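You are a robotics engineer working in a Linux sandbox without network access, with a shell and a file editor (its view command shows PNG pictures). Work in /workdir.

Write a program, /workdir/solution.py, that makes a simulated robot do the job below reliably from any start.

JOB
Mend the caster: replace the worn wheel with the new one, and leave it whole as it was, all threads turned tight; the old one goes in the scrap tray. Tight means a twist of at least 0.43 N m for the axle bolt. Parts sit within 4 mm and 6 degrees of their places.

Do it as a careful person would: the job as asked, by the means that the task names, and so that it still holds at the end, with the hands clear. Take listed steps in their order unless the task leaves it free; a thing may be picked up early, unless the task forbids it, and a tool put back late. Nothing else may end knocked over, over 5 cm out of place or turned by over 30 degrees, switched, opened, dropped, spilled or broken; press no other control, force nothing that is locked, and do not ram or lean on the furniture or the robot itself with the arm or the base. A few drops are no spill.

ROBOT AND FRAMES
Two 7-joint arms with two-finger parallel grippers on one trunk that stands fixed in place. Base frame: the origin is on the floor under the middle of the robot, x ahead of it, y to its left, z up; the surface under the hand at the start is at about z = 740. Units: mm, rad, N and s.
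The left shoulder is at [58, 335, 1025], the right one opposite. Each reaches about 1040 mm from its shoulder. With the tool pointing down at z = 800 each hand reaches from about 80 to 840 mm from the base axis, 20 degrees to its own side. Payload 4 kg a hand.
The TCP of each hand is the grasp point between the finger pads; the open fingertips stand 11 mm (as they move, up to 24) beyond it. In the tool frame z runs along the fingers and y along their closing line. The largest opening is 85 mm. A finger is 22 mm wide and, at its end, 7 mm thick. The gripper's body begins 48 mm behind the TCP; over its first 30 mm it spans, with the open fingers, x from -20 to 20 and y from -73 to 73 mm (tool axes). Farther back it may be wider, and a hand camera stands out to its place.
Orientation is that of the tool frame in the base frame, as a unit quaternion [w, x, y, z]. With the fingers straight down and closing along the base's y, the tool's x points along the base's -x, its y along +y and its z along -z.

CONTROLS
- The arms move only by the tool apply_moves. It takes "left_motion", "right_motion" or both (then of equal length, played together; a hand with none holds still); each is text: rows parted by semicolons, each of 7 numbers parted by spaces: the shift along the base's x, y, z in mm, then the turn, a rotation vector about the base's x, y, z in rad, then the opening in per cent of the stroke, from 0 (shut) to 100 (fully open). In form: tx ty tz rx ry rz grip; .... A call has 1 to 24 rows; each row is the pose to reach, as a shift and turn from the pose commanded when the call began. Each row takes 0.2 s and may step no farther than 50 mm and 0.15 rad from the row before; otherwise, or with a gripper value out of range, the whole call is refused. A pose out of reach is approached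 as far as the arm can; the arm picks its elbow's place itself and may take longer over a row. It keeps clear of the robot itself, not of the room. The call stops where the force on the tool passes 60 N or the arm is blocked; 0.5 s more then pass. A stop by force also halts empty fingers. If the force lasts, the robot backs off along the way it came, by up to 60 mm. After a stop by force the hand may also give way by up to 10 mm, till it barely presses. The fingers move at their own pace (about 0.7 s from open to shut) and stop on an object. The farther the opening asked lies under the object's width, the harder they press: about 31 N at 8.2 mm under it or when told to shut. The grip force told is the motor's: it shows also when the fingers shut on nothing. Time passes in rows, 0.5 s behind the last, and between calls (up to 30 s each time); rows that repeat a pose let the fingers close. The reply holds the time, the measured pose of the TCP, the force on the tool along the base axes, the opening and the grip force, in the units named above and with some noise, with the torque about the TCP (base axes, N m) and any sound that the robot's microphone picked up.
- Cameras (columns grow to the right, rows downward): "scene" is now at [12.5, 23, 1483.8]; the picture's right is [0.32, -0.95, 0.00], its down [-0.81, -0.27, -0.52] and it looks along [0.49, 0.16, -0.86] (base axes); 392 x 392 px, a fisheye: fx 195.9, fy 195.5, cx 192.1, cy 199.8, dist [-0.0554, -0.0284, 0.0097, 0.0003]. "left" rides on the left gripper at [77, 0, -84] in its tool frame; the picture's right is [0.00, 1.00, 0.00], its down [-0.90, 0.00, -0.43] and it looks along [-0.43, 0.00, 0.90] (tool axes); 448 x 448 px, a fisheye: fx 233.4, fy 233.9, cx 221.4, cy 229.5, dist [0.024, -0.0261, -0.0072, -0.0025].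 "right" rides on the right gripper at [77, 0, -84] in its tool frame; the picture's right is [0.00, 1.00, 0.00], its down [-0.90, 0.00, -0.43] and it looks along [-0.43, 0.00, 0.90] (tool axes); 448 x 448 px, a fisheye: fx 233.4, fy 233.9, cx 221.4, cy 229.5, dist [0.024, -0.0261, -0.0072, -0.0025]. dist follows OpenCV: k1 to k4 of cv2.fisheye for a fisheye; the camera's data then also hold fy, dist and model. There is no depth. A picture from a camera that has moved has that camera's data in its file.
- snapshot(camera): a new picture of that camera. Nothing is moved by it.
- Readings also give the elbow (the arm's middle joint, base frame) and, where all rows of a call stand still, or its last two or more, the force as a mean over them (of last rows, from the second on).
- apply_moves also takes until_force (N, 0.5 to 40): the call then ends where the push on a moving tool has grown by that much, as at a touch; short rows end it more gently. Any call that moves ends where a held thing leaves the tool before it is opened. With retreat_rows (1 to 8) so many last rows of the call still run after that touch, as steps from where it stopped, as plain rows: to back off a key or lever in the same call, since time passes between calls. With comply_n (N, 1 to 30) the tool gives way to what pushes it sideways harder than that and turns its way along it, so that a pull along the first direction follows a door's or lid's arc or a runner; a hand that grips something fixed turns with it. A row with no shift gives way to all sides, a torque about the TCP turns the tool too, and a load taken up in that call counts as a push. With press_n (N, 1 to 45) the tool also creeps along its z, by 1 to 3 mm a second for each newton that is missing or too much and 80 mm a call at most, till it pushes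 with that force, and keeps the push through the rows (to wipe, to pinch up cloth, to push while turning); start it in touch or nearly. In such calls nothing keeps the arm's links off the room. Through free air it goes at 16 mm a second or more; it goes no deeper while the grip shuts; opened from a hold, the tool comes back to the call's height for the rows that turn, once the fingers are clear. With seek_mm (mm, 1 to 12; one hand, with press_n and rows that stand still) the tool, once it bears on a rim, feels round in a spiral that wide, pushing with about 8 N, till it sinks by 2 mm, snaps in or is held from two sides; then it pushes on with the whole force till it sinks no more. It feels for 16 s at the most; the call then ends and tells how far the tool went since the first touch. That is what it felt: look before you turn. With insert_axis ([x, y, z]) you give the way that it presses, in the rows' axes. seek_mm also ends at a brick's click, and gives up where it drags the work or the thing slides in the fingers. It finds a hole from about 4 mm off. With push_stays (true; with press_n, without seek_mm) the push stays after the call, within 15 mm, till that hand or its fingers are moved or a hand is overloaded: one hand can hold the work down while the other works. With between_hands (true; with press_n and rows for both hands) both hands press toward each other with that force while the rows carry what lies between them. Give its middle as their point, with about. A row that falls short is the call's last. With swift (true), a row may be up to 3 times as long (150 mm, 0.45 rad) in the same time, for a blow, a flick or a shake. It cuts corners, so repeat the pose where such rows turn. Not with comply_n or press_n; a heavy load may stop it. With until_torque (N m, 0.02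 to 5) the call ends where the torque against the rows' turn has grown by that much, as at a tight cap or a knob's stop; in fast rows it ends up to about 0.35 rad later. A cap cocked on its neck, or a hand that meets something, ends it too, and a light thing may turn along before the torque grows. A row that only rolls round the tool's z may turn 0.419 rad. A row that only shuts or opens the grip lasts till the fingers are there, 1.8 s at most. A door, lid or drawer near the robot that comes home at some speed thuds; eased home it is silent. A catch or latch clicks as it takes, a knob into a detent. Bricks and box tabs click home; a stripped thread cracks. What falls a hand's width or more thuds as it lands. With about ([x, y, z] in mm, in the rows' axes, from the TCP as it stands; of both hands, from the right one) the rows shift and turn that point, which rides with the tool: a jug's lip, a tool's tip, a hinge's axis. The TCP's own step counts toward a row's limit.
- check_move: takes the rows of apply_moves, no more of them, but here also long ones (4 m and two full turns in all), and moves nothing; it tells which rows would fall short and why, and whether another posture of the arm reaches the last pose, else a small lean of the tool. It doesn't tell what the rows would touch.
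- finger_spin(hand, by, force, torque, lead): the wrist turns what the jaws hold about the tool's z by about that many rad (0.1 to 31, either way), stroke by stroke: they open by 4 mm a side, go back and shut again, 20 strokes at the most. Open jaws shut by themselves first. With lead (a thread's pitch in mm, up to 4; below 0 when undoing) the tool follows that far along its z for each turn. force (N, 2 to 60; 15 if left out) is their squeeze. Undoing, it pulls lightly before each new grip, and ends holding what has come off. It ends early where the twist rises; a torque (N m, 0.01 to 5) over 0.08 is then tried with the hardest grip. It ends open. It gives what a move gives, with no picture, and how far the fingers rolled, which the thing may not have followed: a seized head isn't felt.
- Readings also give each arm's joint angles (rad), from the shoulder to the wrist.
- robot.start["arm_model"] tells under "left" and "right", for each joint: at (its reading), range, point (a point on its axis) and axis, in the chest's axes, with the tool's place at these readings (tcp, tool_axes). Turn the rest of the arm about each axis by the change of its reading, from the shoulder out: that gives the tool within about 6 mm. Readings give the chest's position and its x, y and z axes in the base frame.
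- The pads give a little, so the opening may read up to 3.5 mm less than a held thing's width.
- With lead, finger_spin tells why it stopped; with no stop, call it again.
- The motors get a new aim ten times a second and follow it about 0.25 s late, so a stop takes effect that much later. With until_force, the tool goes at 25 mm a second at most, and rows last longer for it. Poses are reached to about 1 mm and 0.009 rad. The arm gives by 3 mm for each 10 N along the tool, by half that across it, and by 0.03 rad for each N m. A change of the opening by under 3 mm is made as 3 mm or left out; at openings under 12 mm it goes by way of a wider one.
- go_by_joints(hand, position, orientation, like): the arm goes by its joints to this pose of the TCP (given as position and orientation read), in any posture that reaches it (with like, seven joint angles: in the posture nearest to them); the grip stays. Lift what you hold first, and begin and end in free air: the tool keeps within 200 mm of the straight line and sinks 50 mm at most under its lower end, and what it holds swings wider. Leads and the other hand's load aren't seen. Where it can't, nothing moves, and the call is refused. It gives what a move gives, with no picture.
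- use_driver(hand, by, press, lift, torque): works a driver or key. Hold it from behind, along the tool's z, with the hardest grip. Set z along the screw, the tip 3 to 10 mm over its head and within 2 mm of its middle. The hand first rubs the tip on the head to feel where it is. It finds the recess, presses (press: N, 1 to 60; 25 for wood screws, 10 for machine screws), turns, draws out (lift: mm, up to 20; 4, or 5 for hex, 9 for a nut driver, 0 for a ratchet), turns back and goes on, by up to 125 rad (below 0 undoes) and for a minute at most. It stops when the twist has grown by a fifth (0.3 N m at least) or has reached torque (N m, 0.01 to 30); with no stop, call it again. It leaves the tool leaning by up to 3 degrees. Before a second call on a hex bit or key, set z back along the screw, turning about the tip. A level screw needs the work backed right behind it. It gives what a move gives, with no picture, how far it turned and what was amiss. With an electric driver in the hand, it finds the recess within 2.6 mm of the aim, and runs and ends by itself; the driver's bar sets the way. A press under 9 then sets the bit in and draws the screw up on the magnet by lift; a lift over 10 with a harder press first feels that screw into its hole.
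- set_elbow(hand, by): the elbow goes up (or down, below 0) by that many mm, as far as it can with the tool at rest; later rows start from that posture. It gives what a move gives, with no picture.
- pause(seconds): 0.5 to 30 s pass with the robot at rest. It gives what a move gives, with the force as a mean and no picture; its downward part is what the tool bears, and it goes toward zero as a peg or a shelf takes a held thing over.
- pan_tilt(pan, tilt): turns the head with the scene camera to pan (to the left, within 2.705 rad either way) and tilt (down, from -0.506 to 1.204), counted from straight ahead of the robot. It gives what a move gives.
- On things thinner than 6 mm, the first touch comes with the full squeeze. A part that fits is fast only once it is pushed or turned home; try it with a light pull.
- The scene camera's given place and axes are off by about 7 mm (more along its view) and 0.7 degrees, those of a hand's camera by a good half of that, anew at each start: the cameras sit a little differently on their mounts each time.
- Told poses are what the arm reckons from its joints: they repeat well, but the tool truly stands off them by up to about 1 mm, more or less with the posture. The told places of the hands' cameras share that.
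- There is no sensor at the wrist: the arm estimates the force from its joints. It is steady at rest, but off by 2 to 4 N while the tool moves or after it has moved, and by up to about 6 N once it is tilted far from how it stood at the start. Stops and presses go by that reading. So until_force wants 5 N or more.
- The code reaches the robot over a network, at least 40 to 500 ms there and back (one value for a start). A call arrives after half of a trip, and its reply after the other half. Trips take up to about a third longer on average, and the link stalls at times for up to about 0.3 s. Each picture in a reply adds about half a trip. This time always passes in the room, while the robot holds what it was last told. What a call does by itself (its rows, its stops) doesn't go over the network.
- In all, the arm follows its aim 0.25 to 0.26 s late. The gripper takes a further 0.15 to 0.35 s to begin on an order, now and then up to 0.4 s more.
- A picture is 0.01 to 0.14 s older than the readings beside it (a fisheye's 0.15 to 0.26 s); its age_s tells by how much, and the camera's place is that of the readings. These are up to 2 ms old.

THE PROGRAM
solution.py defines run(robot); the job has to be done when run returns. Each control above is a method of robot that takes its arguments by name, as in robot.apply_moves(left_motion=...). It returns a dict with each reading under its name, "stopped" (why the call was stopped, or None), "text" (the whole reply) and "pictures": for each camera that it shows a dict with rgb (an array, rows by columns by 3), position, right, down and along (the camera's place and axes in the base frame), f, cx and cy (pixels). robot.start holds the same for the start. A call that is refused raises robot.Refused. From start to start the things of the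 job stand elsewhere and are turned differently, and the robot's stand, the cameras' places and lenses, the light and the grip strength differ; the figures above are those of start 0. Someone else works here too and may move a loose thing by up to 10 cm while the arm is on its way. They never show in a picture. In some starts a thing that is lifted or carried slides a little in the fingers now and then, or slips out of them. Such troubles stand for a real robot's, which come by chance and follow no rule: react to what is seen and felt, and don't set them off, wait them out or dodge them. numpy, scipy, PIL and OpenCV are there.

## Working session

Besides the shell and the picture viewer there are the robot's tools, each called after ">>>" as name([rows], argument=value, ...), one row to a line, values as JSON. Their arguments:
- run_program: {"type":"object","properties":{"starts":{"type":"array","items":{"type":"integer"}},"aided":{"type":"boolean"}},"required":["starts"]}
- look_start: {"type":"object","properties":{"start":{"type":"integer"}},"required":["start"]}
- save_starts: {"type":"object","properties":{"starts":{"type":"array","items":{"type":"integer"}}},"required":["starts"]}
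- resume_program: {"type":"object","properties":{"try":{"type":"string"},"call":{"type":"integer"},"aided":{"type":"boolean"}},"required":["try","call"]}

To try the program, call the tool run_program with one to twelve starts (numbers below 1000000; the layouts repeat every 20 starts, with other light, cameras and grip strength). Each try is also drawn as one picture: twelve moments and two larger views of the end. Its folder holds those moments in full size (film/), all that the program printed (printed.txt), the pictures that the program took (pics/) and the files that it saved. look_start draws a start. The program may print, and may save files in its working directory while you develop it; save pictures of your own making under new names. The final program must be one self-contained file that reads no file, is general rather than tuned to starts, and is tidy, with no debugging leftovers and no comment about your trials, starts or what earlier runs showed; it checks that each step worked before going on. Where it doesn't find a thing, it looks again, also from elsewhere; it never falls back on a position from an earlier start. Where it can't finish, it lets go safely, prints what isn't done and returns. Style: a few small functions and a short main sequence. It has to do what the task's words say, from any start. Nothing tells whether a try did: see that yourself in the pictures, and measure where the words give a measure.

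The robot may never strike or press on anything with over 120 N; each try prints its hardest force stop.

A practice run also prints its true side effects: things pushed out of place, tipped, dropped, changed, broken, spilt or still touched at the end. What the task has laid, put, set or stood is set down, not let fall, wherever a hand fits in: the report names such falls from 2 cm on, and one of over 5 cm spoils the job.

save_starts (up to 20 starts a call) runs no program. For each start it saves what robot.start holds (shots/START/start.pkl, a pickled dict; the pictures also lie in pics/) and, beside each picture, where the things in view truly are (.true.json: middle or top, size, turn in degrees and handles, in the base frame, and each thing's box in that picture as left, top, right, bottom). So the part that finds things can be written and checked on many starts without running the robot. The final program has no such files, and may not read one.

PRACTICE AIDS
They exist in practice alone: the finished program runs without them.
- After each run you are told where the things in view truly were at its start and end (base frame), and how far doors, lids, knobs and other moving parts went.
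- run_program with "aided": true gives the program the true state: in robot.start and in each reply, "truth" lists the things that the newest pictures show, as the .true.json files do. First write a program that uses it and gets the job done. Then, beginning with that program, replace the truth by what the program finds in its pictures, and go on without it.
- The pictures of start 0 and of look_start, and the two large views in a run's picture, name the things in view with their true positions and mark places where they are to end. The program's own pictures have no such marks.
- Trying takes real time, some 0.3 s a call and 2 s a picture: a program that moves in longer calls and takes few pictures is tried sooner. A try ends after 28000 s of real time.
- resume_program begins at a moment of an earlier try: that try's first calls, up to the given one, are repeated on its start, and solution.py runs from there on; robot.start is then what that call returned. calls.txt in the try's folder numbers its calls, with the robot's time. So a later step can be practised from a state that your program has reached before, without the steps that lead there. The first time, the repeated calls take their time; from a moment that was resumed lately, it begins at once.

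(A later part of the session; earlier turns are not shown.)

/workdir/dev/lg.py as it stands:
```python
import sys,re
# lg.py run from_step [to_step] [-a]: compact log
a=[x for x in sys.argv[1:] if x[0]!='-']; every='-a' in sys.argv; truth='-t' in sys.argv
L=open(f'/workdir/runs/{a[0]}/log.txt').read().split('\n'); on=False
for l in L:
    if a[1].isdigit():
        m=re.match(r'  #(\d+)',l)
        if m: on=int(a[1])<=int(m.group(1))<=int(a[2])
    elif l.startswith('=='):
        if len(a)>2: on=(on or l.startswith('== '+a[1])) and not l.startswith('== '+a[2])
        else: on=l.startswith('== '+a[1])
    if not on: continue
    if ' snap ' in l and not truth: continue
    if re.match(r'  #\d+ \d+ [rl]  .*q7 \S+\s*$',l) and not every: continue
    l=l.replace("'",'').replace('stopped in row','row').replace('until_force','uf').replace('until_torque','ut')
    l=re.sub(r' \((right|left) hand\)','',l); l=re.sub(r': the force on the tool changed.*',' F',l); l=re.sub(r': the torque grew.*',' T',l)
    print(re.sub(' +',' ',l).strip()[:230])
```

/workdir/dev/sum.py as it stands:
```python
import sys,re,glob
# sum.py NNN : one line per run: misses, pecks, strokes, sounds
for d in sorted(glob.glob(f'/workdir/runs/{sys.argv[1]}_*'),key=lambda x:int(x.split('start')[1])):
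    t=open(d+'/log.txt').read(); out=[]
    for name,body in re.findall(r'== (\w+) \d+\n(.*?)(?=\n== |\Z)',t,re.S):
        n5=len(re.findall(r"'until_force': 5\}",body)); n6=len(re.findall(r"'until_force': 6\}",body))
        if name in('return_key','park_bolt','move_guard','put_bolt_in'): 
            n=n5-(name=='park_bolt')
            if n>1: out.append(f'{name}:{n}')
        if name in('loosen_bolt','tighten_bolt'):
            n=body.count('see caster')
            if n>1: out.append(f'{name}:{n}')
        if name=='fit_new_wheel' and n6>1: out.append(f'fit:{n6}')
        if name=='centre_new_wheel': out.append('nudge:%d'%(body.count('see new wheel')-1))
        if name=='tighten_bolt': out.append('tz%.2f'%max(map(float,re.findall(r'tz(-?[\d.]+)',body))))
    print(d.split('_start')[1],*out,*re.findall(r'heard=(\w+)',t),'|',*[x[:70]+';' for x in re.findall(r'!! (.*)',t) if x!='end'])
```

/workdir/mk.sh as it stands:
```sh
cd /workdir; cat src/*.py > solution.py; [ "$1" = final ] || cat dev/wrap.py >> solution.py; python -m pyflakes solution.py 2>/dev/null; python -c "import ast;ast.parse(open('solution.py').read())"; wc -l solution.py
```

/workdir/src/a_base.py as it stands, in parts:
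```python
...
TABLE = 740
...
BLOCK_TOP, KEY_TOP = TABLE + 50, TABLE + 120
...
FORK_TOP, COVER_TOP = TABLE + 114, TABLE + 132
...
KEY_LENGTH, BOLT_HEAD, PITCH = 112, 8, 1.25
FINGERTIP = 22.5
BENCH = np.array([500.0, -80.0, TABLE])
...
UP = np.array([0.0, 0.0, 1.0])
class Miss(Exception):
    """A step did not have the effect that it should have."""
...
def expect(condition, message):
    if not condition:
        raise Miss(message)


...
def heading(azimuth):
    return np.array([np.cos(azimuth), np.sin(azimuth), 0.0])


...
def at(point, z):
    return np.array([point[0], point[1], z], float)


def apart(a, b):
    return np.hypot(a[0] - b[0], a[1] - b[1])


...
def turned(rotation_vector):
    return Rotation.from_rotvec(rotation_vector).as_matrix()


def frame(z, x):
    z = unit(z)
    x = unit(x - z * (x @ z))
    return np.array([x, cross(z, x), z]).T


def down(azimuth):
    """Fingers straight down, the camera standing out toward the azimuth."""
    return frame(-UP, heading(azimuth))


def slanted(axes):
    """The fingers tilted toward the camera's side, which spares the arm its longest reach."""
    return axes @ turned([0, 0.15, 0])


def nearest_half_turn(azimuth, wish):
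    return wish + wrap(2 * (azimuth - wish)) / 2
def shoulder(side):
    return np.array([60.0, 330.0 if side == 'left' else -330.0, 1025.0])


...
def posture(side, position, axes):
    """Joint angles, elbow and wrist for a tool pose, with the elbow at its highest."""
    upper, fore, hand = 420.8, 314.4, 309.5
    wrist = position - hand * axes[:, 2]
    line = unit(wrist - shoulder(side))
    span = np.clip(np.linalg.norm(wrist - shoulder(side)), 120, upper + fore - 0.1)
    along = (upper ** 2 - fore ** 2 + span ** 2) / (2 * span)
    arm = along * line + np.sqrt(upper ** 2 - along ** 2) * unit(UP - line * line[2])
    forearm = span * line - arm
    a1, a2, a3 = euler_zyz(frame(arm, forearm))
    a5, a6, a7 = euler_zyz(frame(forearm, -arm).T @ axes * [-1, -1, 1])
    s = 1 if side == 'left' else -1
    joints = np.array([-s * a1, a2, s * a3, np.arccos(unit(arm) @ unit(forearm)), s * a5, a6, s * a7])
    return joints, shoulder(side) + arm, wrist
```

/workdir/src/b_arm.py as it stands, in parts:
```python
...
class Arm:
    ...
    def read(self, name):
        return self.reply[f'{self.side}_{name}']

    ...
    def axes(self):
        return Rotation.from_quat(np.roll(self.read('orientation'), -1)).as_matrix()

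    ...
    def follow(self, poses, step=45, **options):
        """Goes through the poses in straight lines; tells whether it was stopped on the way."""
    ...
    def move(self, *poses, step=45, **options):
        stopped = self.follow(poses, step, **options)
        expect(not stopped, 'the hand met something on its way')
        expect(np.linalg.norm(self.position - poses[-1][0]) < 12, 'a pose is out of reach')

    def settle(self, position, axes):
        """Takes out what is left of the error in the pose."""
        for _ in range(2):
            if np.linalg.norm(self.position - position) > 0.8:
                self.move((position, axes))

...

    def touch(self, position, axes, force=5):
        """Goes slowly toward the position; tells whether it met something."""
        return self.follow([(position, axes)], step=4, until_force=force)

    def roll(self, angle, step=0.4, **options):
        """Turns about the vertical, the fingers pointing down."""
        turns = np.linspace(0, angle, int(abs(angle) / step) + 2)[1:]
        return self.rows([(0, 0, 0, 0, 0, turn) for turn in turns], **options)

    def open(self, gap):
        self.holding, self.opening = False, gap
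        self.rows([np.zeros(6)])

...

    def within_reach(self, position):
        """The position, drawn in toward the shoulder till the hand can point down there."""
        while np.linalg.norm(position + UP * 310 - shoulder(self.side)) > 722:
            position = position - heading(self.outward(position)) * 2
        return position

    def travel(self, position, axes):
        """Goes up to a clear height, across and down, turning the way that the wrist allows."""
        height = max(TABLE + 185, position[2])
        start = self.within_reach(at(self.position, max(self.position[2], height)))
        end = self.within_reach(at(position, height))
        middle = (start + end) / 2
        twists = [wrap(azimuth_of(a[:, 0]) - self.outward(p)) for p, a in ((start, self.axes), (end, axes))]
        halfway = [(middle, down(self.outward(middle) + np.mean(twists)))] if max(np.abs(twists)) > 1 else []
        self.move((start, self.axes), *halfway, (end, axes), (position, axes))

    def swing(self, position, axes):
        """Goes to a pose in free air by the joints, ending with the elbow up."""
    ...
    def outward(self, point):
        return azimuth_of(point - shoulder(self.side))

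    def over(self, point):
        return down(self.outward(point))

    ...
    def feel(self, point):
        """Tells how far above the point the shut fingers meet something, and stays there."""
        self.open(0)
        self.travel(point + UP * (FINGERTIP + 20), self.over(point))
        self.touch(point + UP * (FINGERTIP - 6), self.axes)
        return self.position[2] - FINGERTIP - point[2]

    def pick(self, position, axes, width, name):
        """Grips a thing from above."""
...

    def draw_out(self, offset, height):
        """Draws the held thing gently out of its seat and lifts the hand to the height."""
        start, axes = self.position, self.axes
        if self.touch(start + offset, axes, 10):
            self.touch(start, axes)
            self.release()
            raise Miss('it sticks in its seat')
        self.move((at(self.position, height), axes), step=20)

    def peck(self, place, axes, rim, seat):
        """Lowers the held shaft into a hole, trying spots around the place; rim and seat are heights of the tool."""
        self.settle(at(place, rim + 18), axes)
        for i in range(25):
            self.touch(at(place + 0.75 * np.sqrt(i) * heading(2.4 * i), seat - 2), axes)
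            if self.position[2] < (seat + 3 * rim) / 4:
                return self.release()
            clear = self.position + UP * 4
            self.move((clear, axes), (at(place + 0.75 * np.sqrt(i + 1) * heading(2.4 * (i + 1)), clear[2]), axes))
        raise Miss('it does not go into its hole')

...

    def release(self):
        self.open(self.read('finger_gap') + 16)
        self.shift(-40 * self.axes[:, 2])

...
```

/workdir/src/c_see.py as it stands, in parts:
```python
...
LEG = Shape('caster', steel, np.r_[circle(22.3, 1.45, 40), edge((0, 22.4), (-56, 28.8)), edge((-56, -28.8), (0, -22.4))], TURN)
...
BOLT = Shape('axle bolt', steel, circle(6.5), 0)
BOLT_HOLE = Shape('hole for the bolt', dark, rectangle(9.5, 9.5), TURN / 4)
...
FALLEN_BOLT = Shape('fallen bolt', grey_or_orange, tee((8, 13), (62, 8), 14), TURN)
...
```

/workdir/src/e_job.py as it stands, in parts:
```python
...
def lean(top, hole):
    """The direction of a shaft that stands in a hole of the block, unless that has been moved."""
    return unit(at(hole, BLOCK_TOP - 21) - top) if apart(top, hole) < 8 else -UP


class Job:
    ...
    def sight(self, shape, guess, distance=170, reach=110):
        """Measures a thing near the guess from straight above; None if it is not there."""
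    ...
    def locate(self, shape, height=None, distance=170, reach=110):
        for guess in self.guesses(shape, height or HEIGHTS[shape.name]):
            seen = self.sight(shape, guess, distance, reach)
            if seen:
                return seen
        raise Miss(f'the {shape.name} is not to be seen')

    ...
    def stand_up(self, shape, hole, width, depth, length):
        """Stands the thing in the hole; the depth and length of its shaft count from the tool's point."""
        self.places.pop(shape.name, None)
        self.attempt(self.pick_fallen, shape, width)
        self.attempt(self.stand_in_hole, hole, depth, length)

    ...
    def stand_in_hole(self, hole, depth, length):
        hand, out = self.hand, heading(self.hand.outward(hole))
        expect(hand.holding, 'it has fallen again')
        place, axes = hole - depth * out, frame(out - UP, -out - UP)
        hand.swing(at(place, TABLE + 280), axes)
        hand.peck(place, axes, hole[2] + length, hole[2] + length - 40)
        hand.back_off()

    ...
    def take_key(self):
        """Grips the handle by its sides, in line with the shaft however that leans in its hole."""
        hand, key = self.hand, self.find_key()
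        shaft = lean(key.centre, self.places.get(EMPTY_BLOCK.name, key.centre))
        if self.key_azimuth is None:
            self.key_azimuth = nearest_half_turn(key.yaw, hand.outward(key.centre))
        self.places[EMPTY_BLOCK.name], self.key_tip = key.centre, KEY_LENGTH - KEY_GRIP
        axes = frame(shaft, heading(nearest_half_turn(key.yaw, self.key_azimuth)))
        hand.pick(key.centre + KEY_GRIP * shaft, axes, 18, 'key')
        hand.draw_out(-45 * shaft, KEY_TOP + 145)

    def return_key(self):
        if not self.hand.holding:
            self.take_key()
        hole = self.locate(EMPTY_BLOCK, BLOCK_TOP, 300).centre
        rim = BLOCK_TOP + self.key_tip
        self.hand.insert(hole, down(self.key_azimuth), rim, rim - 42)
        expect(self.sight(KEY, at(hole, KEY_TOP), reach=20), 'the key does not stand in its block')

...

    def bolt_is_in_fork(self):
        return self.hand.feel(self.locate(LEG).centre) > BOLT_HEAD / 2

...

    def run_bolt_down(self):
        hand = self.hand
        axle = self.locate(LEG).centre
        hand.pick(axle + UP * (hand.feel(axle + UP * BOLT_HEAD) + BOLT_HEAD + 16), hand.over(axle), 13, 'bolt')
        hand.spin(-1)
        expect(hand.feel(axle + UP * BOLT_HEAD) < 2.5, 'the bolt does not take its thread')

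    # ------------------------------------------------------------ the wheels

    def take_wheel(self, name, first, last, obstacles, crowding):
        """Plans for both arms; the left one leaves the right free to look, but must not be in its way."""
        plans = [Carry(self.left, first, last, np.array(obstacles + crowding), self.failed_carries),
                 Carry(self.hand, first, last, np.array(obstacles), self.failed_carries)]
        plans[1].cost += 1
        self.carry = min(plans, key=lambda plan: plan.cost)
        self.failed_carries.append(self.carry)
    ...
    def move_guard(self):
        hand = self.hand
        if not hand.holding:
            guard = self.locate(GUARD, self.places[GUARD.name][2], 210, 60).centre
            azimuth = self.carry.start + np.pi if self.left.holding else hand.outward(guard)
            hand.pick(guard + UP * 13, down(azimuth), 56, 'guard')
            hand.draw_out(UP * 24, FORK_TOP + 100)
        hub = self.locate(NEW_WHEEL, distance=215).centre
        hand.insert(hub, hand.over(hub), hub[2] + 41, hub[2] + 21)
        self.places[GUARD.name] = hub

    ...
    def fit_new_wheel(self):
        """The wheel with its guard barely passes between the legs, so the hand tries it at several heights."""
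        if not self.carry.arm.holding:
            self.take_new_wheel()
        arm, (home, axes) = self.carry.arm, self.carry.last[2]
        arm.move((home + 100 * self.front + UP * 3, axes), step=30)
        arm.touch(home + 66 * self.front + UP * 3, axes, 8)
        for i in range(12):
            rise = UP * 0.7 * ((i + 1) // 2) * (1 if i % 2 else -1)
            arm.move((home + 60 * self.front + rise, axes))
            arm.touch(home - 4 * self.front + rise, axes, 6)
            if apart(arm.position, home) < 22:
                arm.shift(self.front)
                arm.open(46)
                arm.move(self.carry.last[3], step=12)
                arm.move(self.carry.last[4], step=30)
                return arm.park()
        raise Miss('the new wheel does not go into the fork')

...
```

```bash
cd /workdir && grep -h "see axle bolt" runs/03[5-9]*/log.txt runs/04*/log.txt | sed 's/ *see axle bolt //' | head -30; for r in runs/035_*; do grep -B1 "see axle bolt" $r/log.txt | grep -o "axle bolt \[[^]]*\] y[-0-9]* t[0-9]*" | head -1; done; python dev/lg.py 048_start4 park_bolt pull_worn_wheel -t | grep -B1 "see axle" | cut -c1-250
```

```text
[534.9 -323.1 818.0] y0 g0.4 m0.72 s1.00
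[620.3 -423.5 818.0] y0 g0.3 m0.88 s1.00
[766.1 -379.2 818.0] y0 g-1.7 m0.65 s1.00
[766.1 -378.9 818.0] y0 g-1.8 m0.58 s0.90
[766.0 -378.8 818.0] y0 g-1.8 m0.61 s0.94
[765.7 -378.8 818.0] y0 g-1.6 m0.66 s0.97
[691.5 -371.3 818.0] y0 g0.2 m0.87 s1.00
[611.0 -417.0 818.0] y0 g0.5 m0.77 s1.00
[726.0 -350.4 818.0] y-0 g0.2 m0.83 s1.00
[770.4 -313.5 818.0] y0 g-1.7 m0.65 s0.92
[772.0 -313.2 818.0] y0 g-1.9 m0.63 s0.90
[771.8 -312.3 818.0] y-0 g-1.7 m0.54 s0.86
[771.0 -307.5 818.0] y0 g-2.1 m0.55 s0.93
[771.4 -306.5 818.0] y-0 g-1.3 m0.59 s0.81
[540.7 -421.4 818.0] y0 g0.6 m0.76 s1.00
[766.4 -378.6 818.0] y0 g-1.6 m0.73 s1.00
[766.6 -378.7 818.0] y0 g-1.9 m0.67 s1.00
[766.9 -379.3 818.0] y0 g-1.7 m0.61 s1.00
[766.7 -378.8 818.0] y0 g-1.8 m0.65 s0.93
[766.7 -379.2 818.0] y-0 g-1.7 m0.71 s1.00
[495.6 -351.7 818.0] y0 g0.5 m0.78 s1.00
[495.5 -351.6 818.0] y-0 g0.5 m0.80 s1.00
axle bolt [534 -322 783] y-89 t0
axle bolt [621 -424 783] y-97 t0
axle bolt [736 -376 794] y87 t89
axle bolt [692 -370 783] y146 t0
axle bolt [610 -417 783] y80 t0
axle bolt [727 -349 783] y-90 t0
axle bolt [741 -318 795] y106 t87
axle bolt [541 -421 783] y81 t0
#146 snap er holder [470 69 799] y-64 t0; new wheel [300 -121 809] y-105 t0; ead guard [420 45 834] y-64 t0; axle bolt [495 -352 783] y98 t0; olt cover [428 -160 749] y-85 t0; orn wheel [420 45 826] y-64 t0; hex key [439 -367 804]
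see axle bolt [495.6 -351.7 818.0] y0 g0.5 m0.78 s1.00
```

```bash
cd /workdir && cp -r src old/src_048 && python - <<'E'
import re
def sub(f,a,b,n=1):
    t=open(f).read(); assert t.count(a)>=1,(f,a); 
    if n==1: assert t.count(a)==1,(f,a,t.count(a))
    open(f,'w').write(t.replace(a,b))
A,B,Ej='src/a_base.py','src/b_arm.py','src/e_job.py'
sub(A,'''def slanted(axes):
    """The fingers tilted toward the camera's side, which spares the arm its longest reach."""
    return axes @ turned([0, 0.15, 0])


''','')
sub(B,'''    def within_reach(self, position):
        """The position, drawn in toward the shoulder till the hand can point down there."""
        while np.linalg.norm(position + UP * 310 - shoulder(self.side)) > 722:
            position = position - heading(self.outward(position)) * 2
        return position
''','''    def overreach(self, position):
        """How much too far from the shoulder the wrist is when the fingers point down at the position."""
        return max(np.linalg.norm(position + UP * 310 - shoulder(self.side)) - 718, 0)

    def within_reach(self, position):
        return position - heading(self.outward(position)) * self.overreach(position) * 1.1

    def upright(self, position):
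        """The fingers down, but tilted outward as far as it takes to reach the position."""
        return self.over(position) @ turned([0, self.overreach(position) / 280, 0])
''')
sub(B,'height = max(TABLE + 185, position[2])','height = max(TABLE + (222 if self.holding else 185), position[2])')
sub(B,'''    def draw_out(self, offset, height):
        """Draws the held thing gently out of its seat and lifts the hand to the height."""''','''    def draw_out(self, offset):
        """Draws the held thing gently out of its seat."""''')
sub(B,'''        self.move((at(self.position, height), axes), step=20)
''','')
t=open(B).read()
i,j=t.index('    def peck('),t.index('    def release(')
t=t[:i]+'''    def peck(self, rim, axes, way, depth):
        """Sinks the held shaft along the way into a hole, trying spots around the tool's place at its rim."""
        spots = [rim + 0.7 * np.sqrt(i) * heading(2.4 * i) for i in range(26)]
        self.settle(rim - 18 * way, axes)
        for spot, following in zip(spots, spots[1:]):
            self.touch(spot + (depth + 2) * way, axes, step=3)
            sunk = (self.position - spot) @ way
            if sunk > depth / 2:
                return self.release()
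            self.move((spot + (sunk - 4) * way, axes), (following + (sunk - 4) * way, axes))
        raise Miss('it does not go into its hole')

    def insert(self, hole, axes, length, depth):
        """Sets a shaft, whose tip is that far along the tool's z, into an upright hole."""
        self.travel(hole - (length + 18) * axes[:, 2], axes)
        self.peck(hole - length * axes[:, 2], axes, axes[:, 2], depth)

    def spin(self, by, lead):
        """Runs a bolt with the fingers till it is snug, or till it comes off and is lifted out."""
        for _ in range(4):
            self.reply = self.robot.finger_spin(hand=self.side, by=by, lead=lead, force=20)
            if self.reply['stopped']:
                break
        self.holding = 'still held' in (self.reply['stopped'] or '')
        try:
            if self.holding:
                self.opening = 0
                self.draw_out(UP * 75)
            else:
                self.release()
        finally:
            self.roll(-self.read('joint angles')[6])

'''+t[j:]
open(B,'w').write(t)
sub(B,'''    def touch(self, position, axes, force=5):
        """Goes slowly toward the position; tells whether it met something."""
        return self.follow([(position, axes)], step=4, until_force=force)''','''    def touch(self, position, axes, force=5, step=4):
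        """Goes slowly toward the position; tells whether it met something."""
        return self.follow([(position, axes)], step, until_force=force)''')
sub(B,'point + UP * (FINGERTIP + 20)','point + UP * (FINGERTIP + 30)')
sub(Ej,'''        place, axes = hole - depth * out, frame(out - UP, -out - UP)
        hand.swing(at(place, TABLE + 280), axes)
        hand.peck(place, axes, hole[2] + length, hole[2] + length - 40)''','''        rim, axes = hole - depth * out + length * UP, frame(out - UP, -out - UP)
        hand.swing(at(rim, TABLE + 280), axes)
        hand.peck(rim, axes, -UP, 40)''')
sub(Ej,'hand.draw_out(-45 * shaft, KEY_TOP + 145)','hand.draw_out(-48 * shaft)')
sub(Ej,'''        rim = BLOCK_TOP + self.key_tip
        self.hand.insert(hole, down(self.key_azimuth), rim, rim - 42)''','''        self.hand.insert(hole, down(self.key_azimuth), self.key_tip, 42)''')
sub(Ej,'hand.draw_out(UP * 24, FORK_TOP + 100)','hand.draw_out(UP * 24)')
sub(Ej,'hand.insert(hub, hand.over(hub), hub[2] + 41, hub[2] + 21)','hand.insert(hub, hand.over(hub), 41, 20)')
t=open(Ej).read()
i,j=t.index('    def bolt_is_in_fork('),t.index('    # ------------------------------------------------------------ the wheels')
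t=t[:i]+'''    def feel_bolt(self):
        """The top of the bolt in the fork. A bolt that has fallen is first stood in there again."""
        for _ in range(2):
            axle = self.locate(LEG).centre
            height = self.hand.feel(axle)
            if height > BOLT_HEAD / 2:
                return axle + UP * height
            self.stand_up(FALLEN_BOLT, axle, 8, 20, 56)
        raise Miss('the bolt is not in the fork')

    def sight_bolt(self, hole):
        """The top of the bolt, if that stands in the block; the empty hole looks alike, but smaller."""
        seen = self.sight(BOLT, hole + UP * 28, 200, 15)
        return seen.centre if seen and seen.growth > -0.7 else None

    def park_bolt(self):
        """The hand does not follow the bolt up its thread, so that the head ends deep between the pads."""
        hand = self.hand
        if not hand.holding:
            axle = at(self.feel_bolt(), FORK_TOP)
            hand.pick(axle + UP * 25, hand.over(axle), 13, 'bolt')
            hand.spin(-31, -0.1)
            expect(hand.holding, 'the bolt does not come off its thread')
        hole = self.locate(BOLT_HOLE, BLOCK_TOP, 260).centre
        hand.insert(hole, hand.upright(hole + UP * 100), 82, 42)
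        expect(self.sight_bolt(hole) is not None, 'the bolt does not stand in the block')

    def put_bolt_in(self):
        hand, hole = self.hand, self.places[BOLT_HOLE.name]
        if not hand.holding:
            top = self.sight_bolt(hole)
            if top is None:
                return self.feel_bolt()
            shaft = lean(top, hole)
            hand.pick(top - 7 * shaft, frame(shaft, heading(hand.outward(top))), 13, 'bolt')
            hand.draw_out(-46 * shaft)
        axle = self.locate(LEG, distance=200).centre
        return hand.insert(axle, hand.upright(axle + UP * 95), 77, 50)

    def run_bolt_down(self):
        hand, top = self.hand, self.feel_bolt()
        hand.pick(top + UP * 16, hand.over(top), 13, 'bolt')
        hand.spin(31, PITCH)
        expect(hand.feel(at(top, FORK_TOP)) < BOLT_HEAD + 2.5, 'the bolt does not take its thread')

'''+t[j:]
open(Ej,'w').write(t)
E
sh mk.sh
```

```text
1027 solution.py
```

```bash
cd /workdir && python - <<'E'
def sub(f,a,b):
    t=open(f).read(); assert t.count(a)==1,(f,a,t.count(a)); open(f,'w').write(t.replace(a,b))
B='src/b_arm.py'
sub(B,'''        """How much too far from the shoulder the wrist is when the fingers point down at the position."""
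        return max(np.linalg.norm(position + UP * 310 - shoulder(self.side)) - 718, 0)
''','''        """How much too far out the position lies for a hand that points down."""
        wrist = position + UP * WRIST - shoulder(self.side)
        return max(np.hypot(*wrist[:2]) - np.sqrt(720 ** 2 - wrist[2] ** 2), 0)
''')
sub(B,'self.overreach(position) * 1.1','self.overreach(position)')
sub(B,'self.overreach(position) / 280','self.overreach(position) / WRIST')
A='src/a_base.py'
sub(A,'FINGERTIP = 22.5','FINGERTIP, WRIST = 22.5, 309.5')
sub(A,'''    upper, fore, hand = 420.8, 314.4, 309.5
    wrist = position - hand * axes[:, 2]''','''    upper, fore = 420.8, 314.4
    wrist = position - WRIST * axes[:, 2]''')
E
sh mk.sh
```

```text
1028 solution.py
```

>>> run_program(starts=[18,4,8,2,6], aided=true)

```text
start 18: the program ran to its end; ended at 774 s after 317 calls; force stops 0; side effects: none; picture: runs/049_start18/film.png
truly, at the start (base frame, mm): caster holder middle [657.0, -58.0, 799.0], turned -75.0 degrees; new wheel middle [712.0, -235.0, 809.0], turned -104.0 degrees; thread guard middle [604.0, -73.0, 834.0], turned -75.0 degrees; bolt cover middle [604.0, -73.0, 863.0], turned -75.0 degrees; worn wheel middle [604.0, -73.0, 826.0], turned -75.0 degrees; scrap tray top [610.0, 180.0, 744.0], turned -90.0 degrees; hex key middle [716.0, -411.0, 804.0], turned -92.0 degrees; scrap tray middle [610.0, 180.0, 760.0], turned -90.0 degrees; wheel stand middle [712.0, -235.0, 770.0], turned -104.0 degrees
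truly, at the end (base frame, mm): caster holder middle [657.0, -59.0, 799.0], turned -74.0 degrees; new wheel middle [605.0, -73.0, 826.0], turned -75.0 degrees; thread guard middle [605.0, -73.0, 834.0], turned -40.0 degrees; bolt cover middle [604.0, -73.0, 863.0], turned -76.0 degrees; worn wheel middle [594.0, 163.0, 758.0], turned -69.0 degrees; scrap tray top [609.0, 180.0, 744.0], turned -90.0 degrees
t774 end

start 4: the program ran to its end; ended at 896 s after 308 calls; force stops 0; side effects: none; picture: runs/049_start4/film.png
truly, at the start (base frame, mm): caster holder middle [470.0, 69.0, 799.0], turned -64.0 degrees; new wheel middle [300.0, -121.0, 809.0], turned -105.0 degrees; thread guard middle [421.0, 45.0, 834.0], turned -64.0 degrees; bolt cover middle [421.0, 45.0, 863.0], turned -64.0 degrees; worn wheel middle [421.0, 45.0, 826.0], turned -64.0 degrees; scrap tray top [410.0, 280.0, 744.0], turned -90.0 degrees; wheel stand middle [300.0, -121.0, 770.0], turned -105.0 degrees; hex key middle [437.0, -368.0, 804.0], turned -110.0 degrees; scrap tray middle [410.0, 280.0, 760.0], turned -90.0 degrees; leaflet middle [730.0, 14.0, 873.0], turned -85.0 degrees; tool block middle [459.0, -366.0, 765.0], turned -110.0 degrees
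truly, at the end (base frame, mm): caster holder middle [470.0, 69.0, 799.0], turned -64.0 degrees; new wheel middle [421.0, 44.0, 826.0], turned -76.0 degrees; thread guard middle [421.0, 45.0, 834.0], turned -21.0 degrees; bolt cover middle [421.0, 45.0, 863.0], turned -64.0 degrees; worn wheel middle [375.0, 268.0, 758.0], turned -32.0 degrees; scrap tray top [397.0, 276.0, 744.0], turned -90.0 degrees; hex key middle [437.0, -370.0, 804.0], turned -109.0 degrees; tool block middle [460.0, -366.0, 765.0], turned -110.0 degrees
t407 fit_new_wheel: the arm finds no way to a pose
t896 end

start 8: the program ran to its end; ended at 882 s after 311 calls; force stops 0; side effects: none; picture: runs/049_start8/film.png
truly, at the start (base frame, mm): caster holder middle [511.0, 5.0, 799.0], turned -87.0 degrees; new wheel middle [625.0, -202.0, 809.0], turned -97.0 degrees; thread guard middle [456.0, 1.0, 834.0], turned -87.0 degrees; bolt cover middle [456.0, 1.0, 863.0], turned -87.0 degrees; worn wheel middle [456.0, 1.0, 826.0], turned -87.0 degrees; scrap tray top [560.0, 280.0, 744.0], turned -90.0 degrees; wheel stand middle [625.0, -202.0, 770.0], turned -97.0 degrees; hex key middle [698.0, -347.0, 804.0], turned -101.0 degrees; scrap tray middle [560.0, 280.0, 760.0], turned -90.0 degrees
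truly, at the end (base frame, mm): caster holder middle [511.0, 4.0, 799.0], turned -86.0 degrees; new wheel middle [456.0, 1.0, 826.0], turned -79.0 degrees; thread guard middle [457.0, 1.0, 834.0], turned -80.0 degrees; bolt cover middle [456.0, 1.0, 863.0], turned -85.0 degrees; worn wheel middle [545.0, 254.0, 758.0], turned -56.0 degrees; scrap tray top [560.0, 280.0, 744.0], turned -90.0 degrees
t882 end

start 2: the program ran to its end; ended at 804 s after 346 calls; force stops 0; side effects: none; picture: runs/049_start2/film.png
truly, at the start (base frame, mm): caster holder middle [478.0, -44.0, 799.0], turned -78.0 degrees; new wheel middle [470.0, -224.0, 809.0], turned -114.0 degrees; thread guard middle [424.0, -55.0, 834.0], turned -78.0 degrees; bolt cover middle [424.0, -55.0, 863.0], turned -78.0 degrees; worn wheel middle [424.0, -55.0, 826.0], turned -78.0 degrees; scrap tray top [510.0, 230.0, 744.0], turned -90.0 degrees; wheel stand middle [470.0, -224.0, 770.0], turned -114.0 degrees; scrap tray middle [510.0, 230.0, 760.0], turned -90.0 degrees; hex key middle [603.0, -390.0, 804.0], turned -87.0 degrees
truly, at the end (base frame, mm): caster holder middle [477.0, -44.0, 799.0], turned -78.0 degrees; new wheel middle [424.0, -54.0, 826.0], turned -89.0 degrees; thread guard middle [424.0, -55.0, 834.0], turned -60.0 degrees; bolt cover middle [424.0, -55.0, 863.0], turned -79.0 degrees; worn wheel middle [491.0, 204.0, 758.0], turned -38.0 degrees; scrap tray top [510.0, 230.0, 744.0], turned -90.0 degrees; hex key middle [603.0, -389.0, 804.0], turned -87.0 degrees
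t804 end

start 6: the program ran to its end; ended at 981 s after 366 calls; force stops 0; side effects: none; picture: runs/049_start6/film.png
truly, at the start (base frame, mm): caster holder middle [527.0, -31.0, 799.0], turned -119.0 degrees; new wheel middle [495.0, -239.0, 809.0], turned -75.0 degrees; thread guard middle [479.0, -5.0, 834.0], turned -119.0 degrees; bolt cover middle [479.0, -5.0, 863.0], turned -119.0 degrees; worn wheel middle [479.0, -5.0, 826.0], turned -119.0 degrees; scrap tray top [560.0, 230.0, 744.0], turned -90.0 degrees; hex key middle [550.0, -430.0, 804.0], turned -113.0 degrees; wheel stand middle [495.0, -239.0, 770.0], turned -75.0 degrees; tool block middle [573.0, -428.0, 765.0], turned -113.0 degrees; scrap tray middle [560.0, 230.0, 760.0], turned -90.0 degrees
truly, at the end (base frame, mm): caster holder middle [526.0, -32.0, 799.0], turned -118.0 degrees; new wheel middle [478.0, -6.0, 826.0], turned -31.0 degrees; thread guard middle [477.0, -6.0, 834.0], turned -83.0 degrees; bolt cover middle [478.0, -6.0, 863.0], turned -119.0 degrees; worn wheel middle [545.0, 209.0, 758.0], turned -88.0 degrees; scrap tray top [560.0, 230.0, 744.0], turned -90.0 degrees; hex key middle [551.0, -428.0, 804.0], turned -112.0 degrees
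t488 fit_new_wheel: the new wheel does not go into the fork
t980 end
```

```bash
cd /workdir && python dev/sum.py 049; python dev/lg.py 049_start18 run_bolt_down clear_away | cut -c1-200; ls runs/049_start18
```

```text
2 loosen_bolt:3 nudge:1 put_bolt_in:4 tz0.88 pop snap |
4 move_guard:2 nudge:1 tz0.71 pop snap | fit_new_wheel: the arm finds no way to a pose;
6 fit:13 nudge:2 tz0.98 pop snap | fit_new_wheel: the new wheel does not go into the fork;
8 nudge:1 put_bolt_in:5 tz1.07 pop snap |
18 nudge:1 put_bolt_in:4 tz0.95 pop snap |
== run_bolt_down 488
see caster [604.4 -73.7 854.0] y196 g0.6 m0.83 s1.00
#229 497 r [604.3 -74.4 890.7] F[0 0 0] tz0.08 gap0.0 q7 -0.12 {uf: 5} row 7 F
#232 502 r [604.6 -73.2 883.9] F[-1 1 1] tz0.04 gap30.7 q7 -0.12 {uf: 8}
#234 564 r finger_spin [604.3 -73.2 882.6] F[-0 -1 -0] tz-0.11 gap20.4 q7 -2.85 {by: 31, lead: 1.25, force: 20}
#235 634 r finger_spin [603.9 -73.5 881.3] F[0 1 1] tz-0.01 gap18.0 q7 0.88 {by: 31, lead: 1.25, force: 20} it turns too hard, or the strokes slip, at about 0.33 N m
#241 643 r [604.7 -73.6 885.7] F[-0 1 2] tz-0.13 gap0.0 q7 0.19 {uf: 5} row 7 F
== tighten_bolt 643
see hex key [716.0 -411.4 860.0] y88 g-0.2 m0.97 s0.85
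#247 655 r [715.8 -411.1 842.7] F[-1 -0 0] tz0.12 gap36.0 q7 -1.18 {uf: 8}
#249 659 r [715.5 -411.7 891.0] F[-0 1 -1] tz-0.11 gap17.5 q7 -1.21 {uf: 10}
see caster [603.9 -74.0 854.0] y195 g0.8 m0.92 s1.00
#254 669 r [620.9 -69.7 948.8] F[0 -0 0] tz-0.05 gap17.5 q7 0.17 {uf: 5} row 7 F
#258 675 r [603.8 -74.1 956.5] F[-1 1 1] tz0.02 gap17.5 q7 1.76 {uf: 5} row 4 F
#259 678 r [603.1 -72.9 953.6] F[1 1 1] tz0.01 gap17.5 q7 0.58 {press_n: 4, ut: 0.3} row 13 T
#270 687 r [603.5 -72.3 967.0] F[0 -0 -1] tz-0.21 gap17.5 q7 0.44 {uf: 7}
== return_key 688
see tool block [715.6 -411.6 790.0] y268 g-1.1 m0.75 s1.00
#278 704 r [715.5 -411.7 843.1] F[0 1 2] tz-0.18 gap17.5 q7 -1.55 {uf: 5} row 21 F
see hex key [716.0 -411.4 860.0] y89 g-0.2 m0.96 s0.86
== put_cover_on 710
see bolt cover [596.9 -252.7 758.0] y0 g-0.8 m1.00 s1.00
#289 720 r [597.5 -252.7 765.8] F[1 1 0] tz-0.04 gap43.2 q7 -0.39 {uf: 8}
see caster [604.3 -73.8 854.0] y196 g0.6 m0.86 s0.97
#295 728 r [604.1 -73.6 881.7] F[0 0 0] tz-0.04 gap24.5 q7 -0.30 {uf: 5} row 7 F
#296 745 r [604.6 -73.2 881.5] F[-5 1 8] tz0.01 gap24.5 q7 -0.29 {press_n: 8, seek_mm: 2}
== press_cover 748
see caster [604.3 -73.9 854.0] y196 g0.6 m0.81 s1.00
see bolt cover [603.9 -74.1 872.0] y-0 g-0.1 m1.00 s1.00
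#307 759 r [603.7 -73.6 897.1] F[-1 -0 1] tz-0.01 gap0.0 q7 -0.27 {uf: 5} row 10 F
#308 761 r [603.6 -73.7 895.4] F[-12 -7 40] tz0.04 gap0.0 q7 -0.27 {press_n: 42} heard=snap
#312 766 r [603.8 -74.0 895.8] F[-1 0 -0] tz-0.04 gap0.0 q7 -0.26 {uf: 5} row 9 F
#315 770 r [635.0 -65.7 877.5] F[1 0 1] tz0.06 gap0.0 q7 -0.22 {uf: 5} row 10 F
calls.txt
film
film.png
log.txt
pics
printed.txt
solution.py
```

View /workdir/runs/049_start18/film.png

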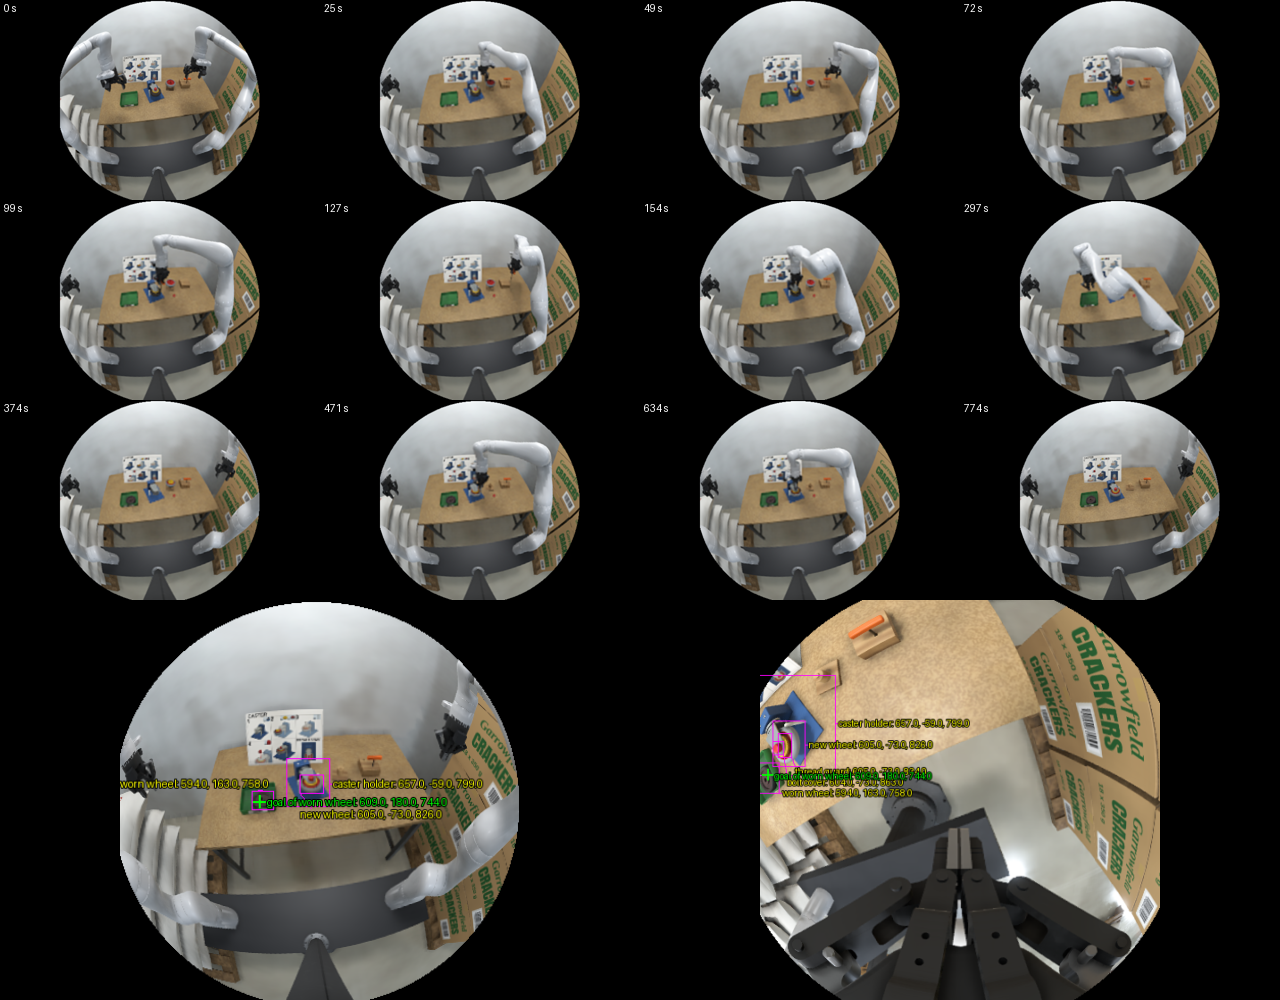

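```bash
cd /workdir && python dev/lg.py 049_start6 fit_new_wheel centre_new_wheel -t| grep -v "see " | sed -E 's/; (axle bolt|olt cover|hex key|orn wheel|ool block) [^;]*//g' | cut -c1-150 | head -40; python dev/lg.py 049_start4 tighten_bolt return_key -a | tail -22 | cut -c1-120
```

```text
== fit_new_wheel 421
#174 snap er holder [526 -32 799] y-118 t0; new wheel [495 -239 809] y-74 t0; ead guard [494 -238 817] y-131 t0
#177 snap er holder [526 -32 799] y-118 t0; new wheel [495 -239 809] y-74 t0; ead guard [494 -238 817] y-131 t0
#178 433 r go_by_joints [380.8 -468.8 1175.4] F[0 2 -1] tz0.11 gap72.4 q7 0.00
#180 440 l go_by_joints [401.6 -213.6 978.4] F[4 -3 0] tz0.27 gap46.4 q7 -1.12
#183 446 l [441.4 -223.5 815.0] F[4 -0 -2] tz0.07 gap46.4 q7 -1.34 {uf: 8}
#188 456 l [371.9 -2.3 830.9] F[4 -4 -5] tz0.98 gap26.0 q7 -1.32 {uf: 8}
#190 459 l [388.9 -11.4 828.3] F[3 -1 -4] tz0.51 gap26.0 q7 -1.29 {uf: 6} row 6 F
#192 462 l [386.1 -9.7 829.3] F[4 -2 -5] tz0.38 gap26.0 q7 -1.28 {uf: 6} row 5 F
#194 464 l [389.7 -11.3 827.2] F[4 -2 -3] tz0.71 gap26.0 q7 -1.28 {uf: 6} row 6 F
#196 467 l [385.4 -9.6 829.5] F[4 -1 -4] tz0.43 gap26.0 q7 -1.29 {uf: 6} row 5 F
#198 470 l [389.2 -12.2 826.8] F[2 -2 -2] tz0.72 gap26.0 q7 -1.27 {uf: 6} row 6 F
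#200 472 l [386.0 -8.5 830.0] F[1 -1 -4] tz0.57 gap26.0 q7 -1.29 {uf: 6} row 5 F
#202 475 l [389.1 -12.0 826.7] F[1 -2 -2] tz0.50 gap26.0 q7 -1.27 {uf: 6} row 6 F
#204 477 l [385.8 -9.3 830.3] F[4 -4 -6] tz0.73 gap26.0 q7 -1.28 {uf: 6} row 5 F
#206 480 l [389.2 -11.6 826.2] F[1 -3 -3] tz0.73 gap26.0 q7 -1.27 {uf: 6} row 6 F
#208 483 l [385.3 -9.7 831.2] F[4 -0 -5] tz0.78 gap26.0 q7 -1.28 {uf: 6} row 5 F
#210 485 l [389.3 -11.7 825.8] F[3 -2 -2] tz0.64 gap26.0 q7 -1.27 {uf: 6} row 6 F
#212 488 l [385.5 -8.9 830.2] F[2 -2 -4] tz0.54 gap26.0 q7 -1.28 {uf: 6} row 5 F
!! fit_new_wheel: the new wheel does not go into the fork
#214 491 l [371.8 -1.3 831.2] F[2 -1 -5] tz0.52 gap26.0 q7 -1.31 {uf: 8}
#216 496 l [430.4 -35.6 827.9] F[-1 -4 -3] tz0.83 gap26.0 q7 -1.16 {uf: 6}
#221 508 l go_by_joints [379.8 468.9 1175.7] F[0 -2 -1] tz0.06 gap45.6 q7 0.01
#237 766 r [437.4 -369.0 877.6] F[-1 0 0] tz-0.01 gap36.0 q7 1.75
#238 769 r [437.4 -367.8 843.5] F[-1 -2 0] tz-0.01 gap36.0 q7 1.80 {uf: 8}
#239 771 r [437.8 -367.6 843.7] F[-1 -1 1] tz-0.08 gap17.6 q7 1.80
#240 774 r [438.1 -368.5 891.6] F[-1 0 -1] tz-0.01 gap17.6 q7 1.73 {uf: 10}
#241 777 r [367.2 -9.9 1009.8] F[-2 -1 -2] tz-0.05 gap17.6 q7 0.22
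see caster [421.1 44.6 854.0] y206 g0.8 m0.94 s0.97
#244 781 r [437.4 53.2 970.2] F[-2 0 -1] tz0.04 gap17.6 q7 0.27
#245 783 r [437.2 52.3 949.2] F[-1 -1 -0] tz0.05 gap17.6 q7 0.28 {uf: 5} row 7 F
#246 784 r [420.7 44.0 967.4] F[-1 -1 0] tz-0.15 gap17.6 q7 0.26
#247 786 r [421.3 44.5 967.4] F[1 -2 -2] tz-0.01 gap17.6 q7 1.60
#248 788 r [420.6 44.6 964.8] F[0 -2 0] tz-0.04 gap17.6 q7 1.60
#249 789 r [420.2 44.9 956.1] F[-1 -2 0] tz-0.10 gap17.6 q7 1.60 {uf: 5} row 4 F
#250 791 r [420.8 44.7 953.8] F[0 -2 -0] tz-0.11 gap17.6 q7 1.17 {press_n: 4, ut: 0.3} row 6 T
#251 792 r [420.8 44.8 953.8] F[-1 -1 -2] tz-0.01 gap17.6 q7 1.13
#252 793 r [420.5 44.8 953.8] F[-1 -2 -0] tz0.48 gap17.6 q7 1.11
#253 794 r [420.4 44.8 953.8] F[-0 -1 -1] tz0.62 gap17.6 q7 1.06
#254 795 r [420.6 44.8 953.8] F[0 0 -0] tz0.71 gap18.0 q7 1.03
#255 796 r [420.5 44.9 953.8] F[-1 0 0] tz0.71 gap18.0 q7 1.00
#256 797 r [420.7 44.7 954.3] F[-0 -0 -1] tz-0.07 gap17.6 q7 1.08
#257 798 r [420.9 44.7 954.1] F[-2 -1 -1] tz-0.05 gap17.6 q7 1.13
#258 799 r [420.9 45.5 966.3] F[-2 -1 -1] tz-0.04 gap17.6 q7 1.14 {uf: 7}
#259 800 r [420.4 44.6 996.3] F[-2 -2 -1] tz-0.13 gap17.6 q7 1.16
```

```bash
cd /workdir && for s in 2 8 18 4 6; do echo S$s; python dev/lg.py 049_start$s put_bolt_in run_bolt_down -t | sed -E 's/(er holder|olt cover|hex key|orn wheel|ool block) [^;]*;?//g' | grep -v "uf: 8\|uf: 10" | cut -c1-150; grep "see hole" runs/049_start$s/log.txt | tail -1; done
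```

```text
S2
== put_bolt_in 506
#233 snap  new wheel [426 -55 826] y-89 t0; ead guard [425 -55 834] y-54 t0; axle bolt [650 -352 783] y110 t0;   
see axle bolt [649.0 -353.0 818.0] y0 g0.3 m0.84 s1.00
#242 snap  new wheel [426 -55 826] y-89 t0; ead guard [425 -55 834] y-54 t0; axle bolt [361 -102 928] y149 t2;   
see caster [423.9 -56.1 854.0] y191 g0.9 m0.88 s0.94
#244 530 r [423.9 -55.5 924.8] F[-1 0 -0] tz0.02 gap12.8 q7 -0.21 {uf: 5} row 10 F
#246 532 r [423.1 -55.9 924.6] F[0 1 -1] tz-0.06 gap12.8 q7 -0.21 {uf: 5} row 4 F
#248 534 r [424.4 -56.8 924.9] F[-0 -0 -1] tz-0.09 gap12.8 q7 -0.21 {uf: 5} row 4 F
#250 539 r [423.9 -54.8 879.3] F[-0 0 -2] tz0.03 gap12.4 q7 -0.24 {uf: 5}
    see hole for the bolt [650.6 -353.7 790.0] y92 g-0.9 m0.95 s1.00
S8
== put_bolt_in 458
#192 snap  new wheel [457 1 826] y-82 t0; ead guard [457 2 834] y-82 t0; axle bolt [754 -321 783] y44 t0;   
see axle bolt [754.4 -319.8 818.0] y-0 g0.2 m0.88 s1.00
#200 snap  new wheel [457 1 826] y-82 t0; ead guard [457 2 834] y-82 t0; axle bolt [399 -47 927] y83 t2;   
see caster [456.2 3.0 854.0] y183 g0.6 m0.85 s0.97
#202 481 r [456.4 2.8 930.6] F[0 1 2] tz-0.05 gap12.3 q7 -0.21 {uf: 5} row 9 F
#204 484 r [455.7 3.4 930.5] F[1 1 2] tz-0.09 gap12.3 q7 -0.21 {uf: 5} row 3 F
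#206 486 r [456.2 2.4 930.4] F[0 -0 2] tz-0.29 gap12.3 q7 -0.21 {uf: 5} row 4 F
#208 488 r [456.7 3.5 930.3] F[-2 1 1] tz-0.16 gap12.3 q7 -0.21 {uf: 5} row 4 F
#210 494 r [454.3 2.4 878.7] F[-0 -1 1] tz-0.08 gap12.3 q7 -0.24 {uf: 5}
    see hole for the bolt [753.2 -319.9 790.0] y79 g-0.4 m1.00 s1.00
S18
== put_bolt_in 453
#203 snap  new wheel [605 -73 826] y-75 t0; ead guard [605 -73 834] y-40 t0; axle bolt [768 -379 783] y103 t0;   
see axle bolt [767.9 -379.3 818.0] y0 g0.2 m0.92 s1.00
#213 snap  new wheel [605 -73 826] y-75 t0; ead guard [605 -73 834] y-40 t0; axle bolt [535 -107 928] y132 t1;   
see caster [604.5 -73.6 854.0] y195 g0.7 m0.90 s0.95
#215 477 r [605.1 -74.2 924.7] F[-1 1 1] tz-0.08 gap12.5 q7 -0.12 {uf: 5} row 11 F
#217 479 r [603.7 -73.1 924.4] F[1 -0 2] tz-0.11 gap12.5 q7 -0.12 {uf: 5} row 4 F
#219 481 r [604.9 -74.5 924.7] F[1 2 0] tz-0.03 gap12.5 q7 -0.13 {uf: 5} row 4 F
#221 486 r [605.7 -73.0 879.0] F[-0 0 -0] tz-0.09 gap12.5 q7 -0.13 {uf: 5}
    see hole for the bolt [766.6 -378.7 790.0] y88 g-0.8 m0.96 s1.00
S4
== put_bolt_in 486
#199 snap  new wheel [421 44 826] y-76 t0; ead guard [421 45 834] y-21 t0; axle bolt [495 -352 783] y87 t0;   
see axle bolt [495.8 -352.3 818.0] y0 g0.5 m0.80 s1.00
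#208 snap  new wheel [421 44 826] y-76 t0; ead guard [421 45 834] y-21 t0; axle bolt [367 -11 927] y135 t0;   
see caster [421.4 44.9 854.0] y206 g0.6 m0.92 s0.96
#211 515 r [422.0 45.2 879.4] F[-2 -1 0] tz0.04 gap12.8 q7 -0.27 {uf: 5}
    see hole for the bolt [496.2 -352.6 790.0] y69 g-0.9 m0.96 s1.00
S6
== put_bolt_in 554
#257 snap  new wheel [478 -6 826] y-31 t0; ead guard [477 -6 834] y-83 t0; axle bolt [610 -417 783] y36 t0;   
see axle bolt [611.1 -416.6 818.0] y-0 g0.5 m0.78 s1.00
#266 snap  new wheel [478 -6 826] y-31 t0; ead guard [477 -6 834] y-83 t0; axle bolt [418 -53 928] y82 t1;   
see caster [478.3 -5.6 854.0] y151 g1.1 m0.88 s0.95
#268 584 r [478.0 -5.0 878.4] F[-2 1 2] tz0.06 gap12.4 q7 -0.26 {uf: 5}
    see hole for the bolt [610.8 -416.2 790.0] y67 g-1.2 m0.86 s1.00
```

```bash
cd /workdir && python - <<'E'
def sub(f,a,b):
    t=open(f).read(); assert t.count(a)==1,(f,a,t.count(a)); open(f,'w').write(t.replace(a,b))
sub('src/e_job.py',"arm.move((home + 60 * self.front + rise, axes))","arm.move((home + (apart(arm.position, home) + 2.5) * self.front + rise, axes))")
E
sh mk.sh
```

```text
1028 solution.py
```

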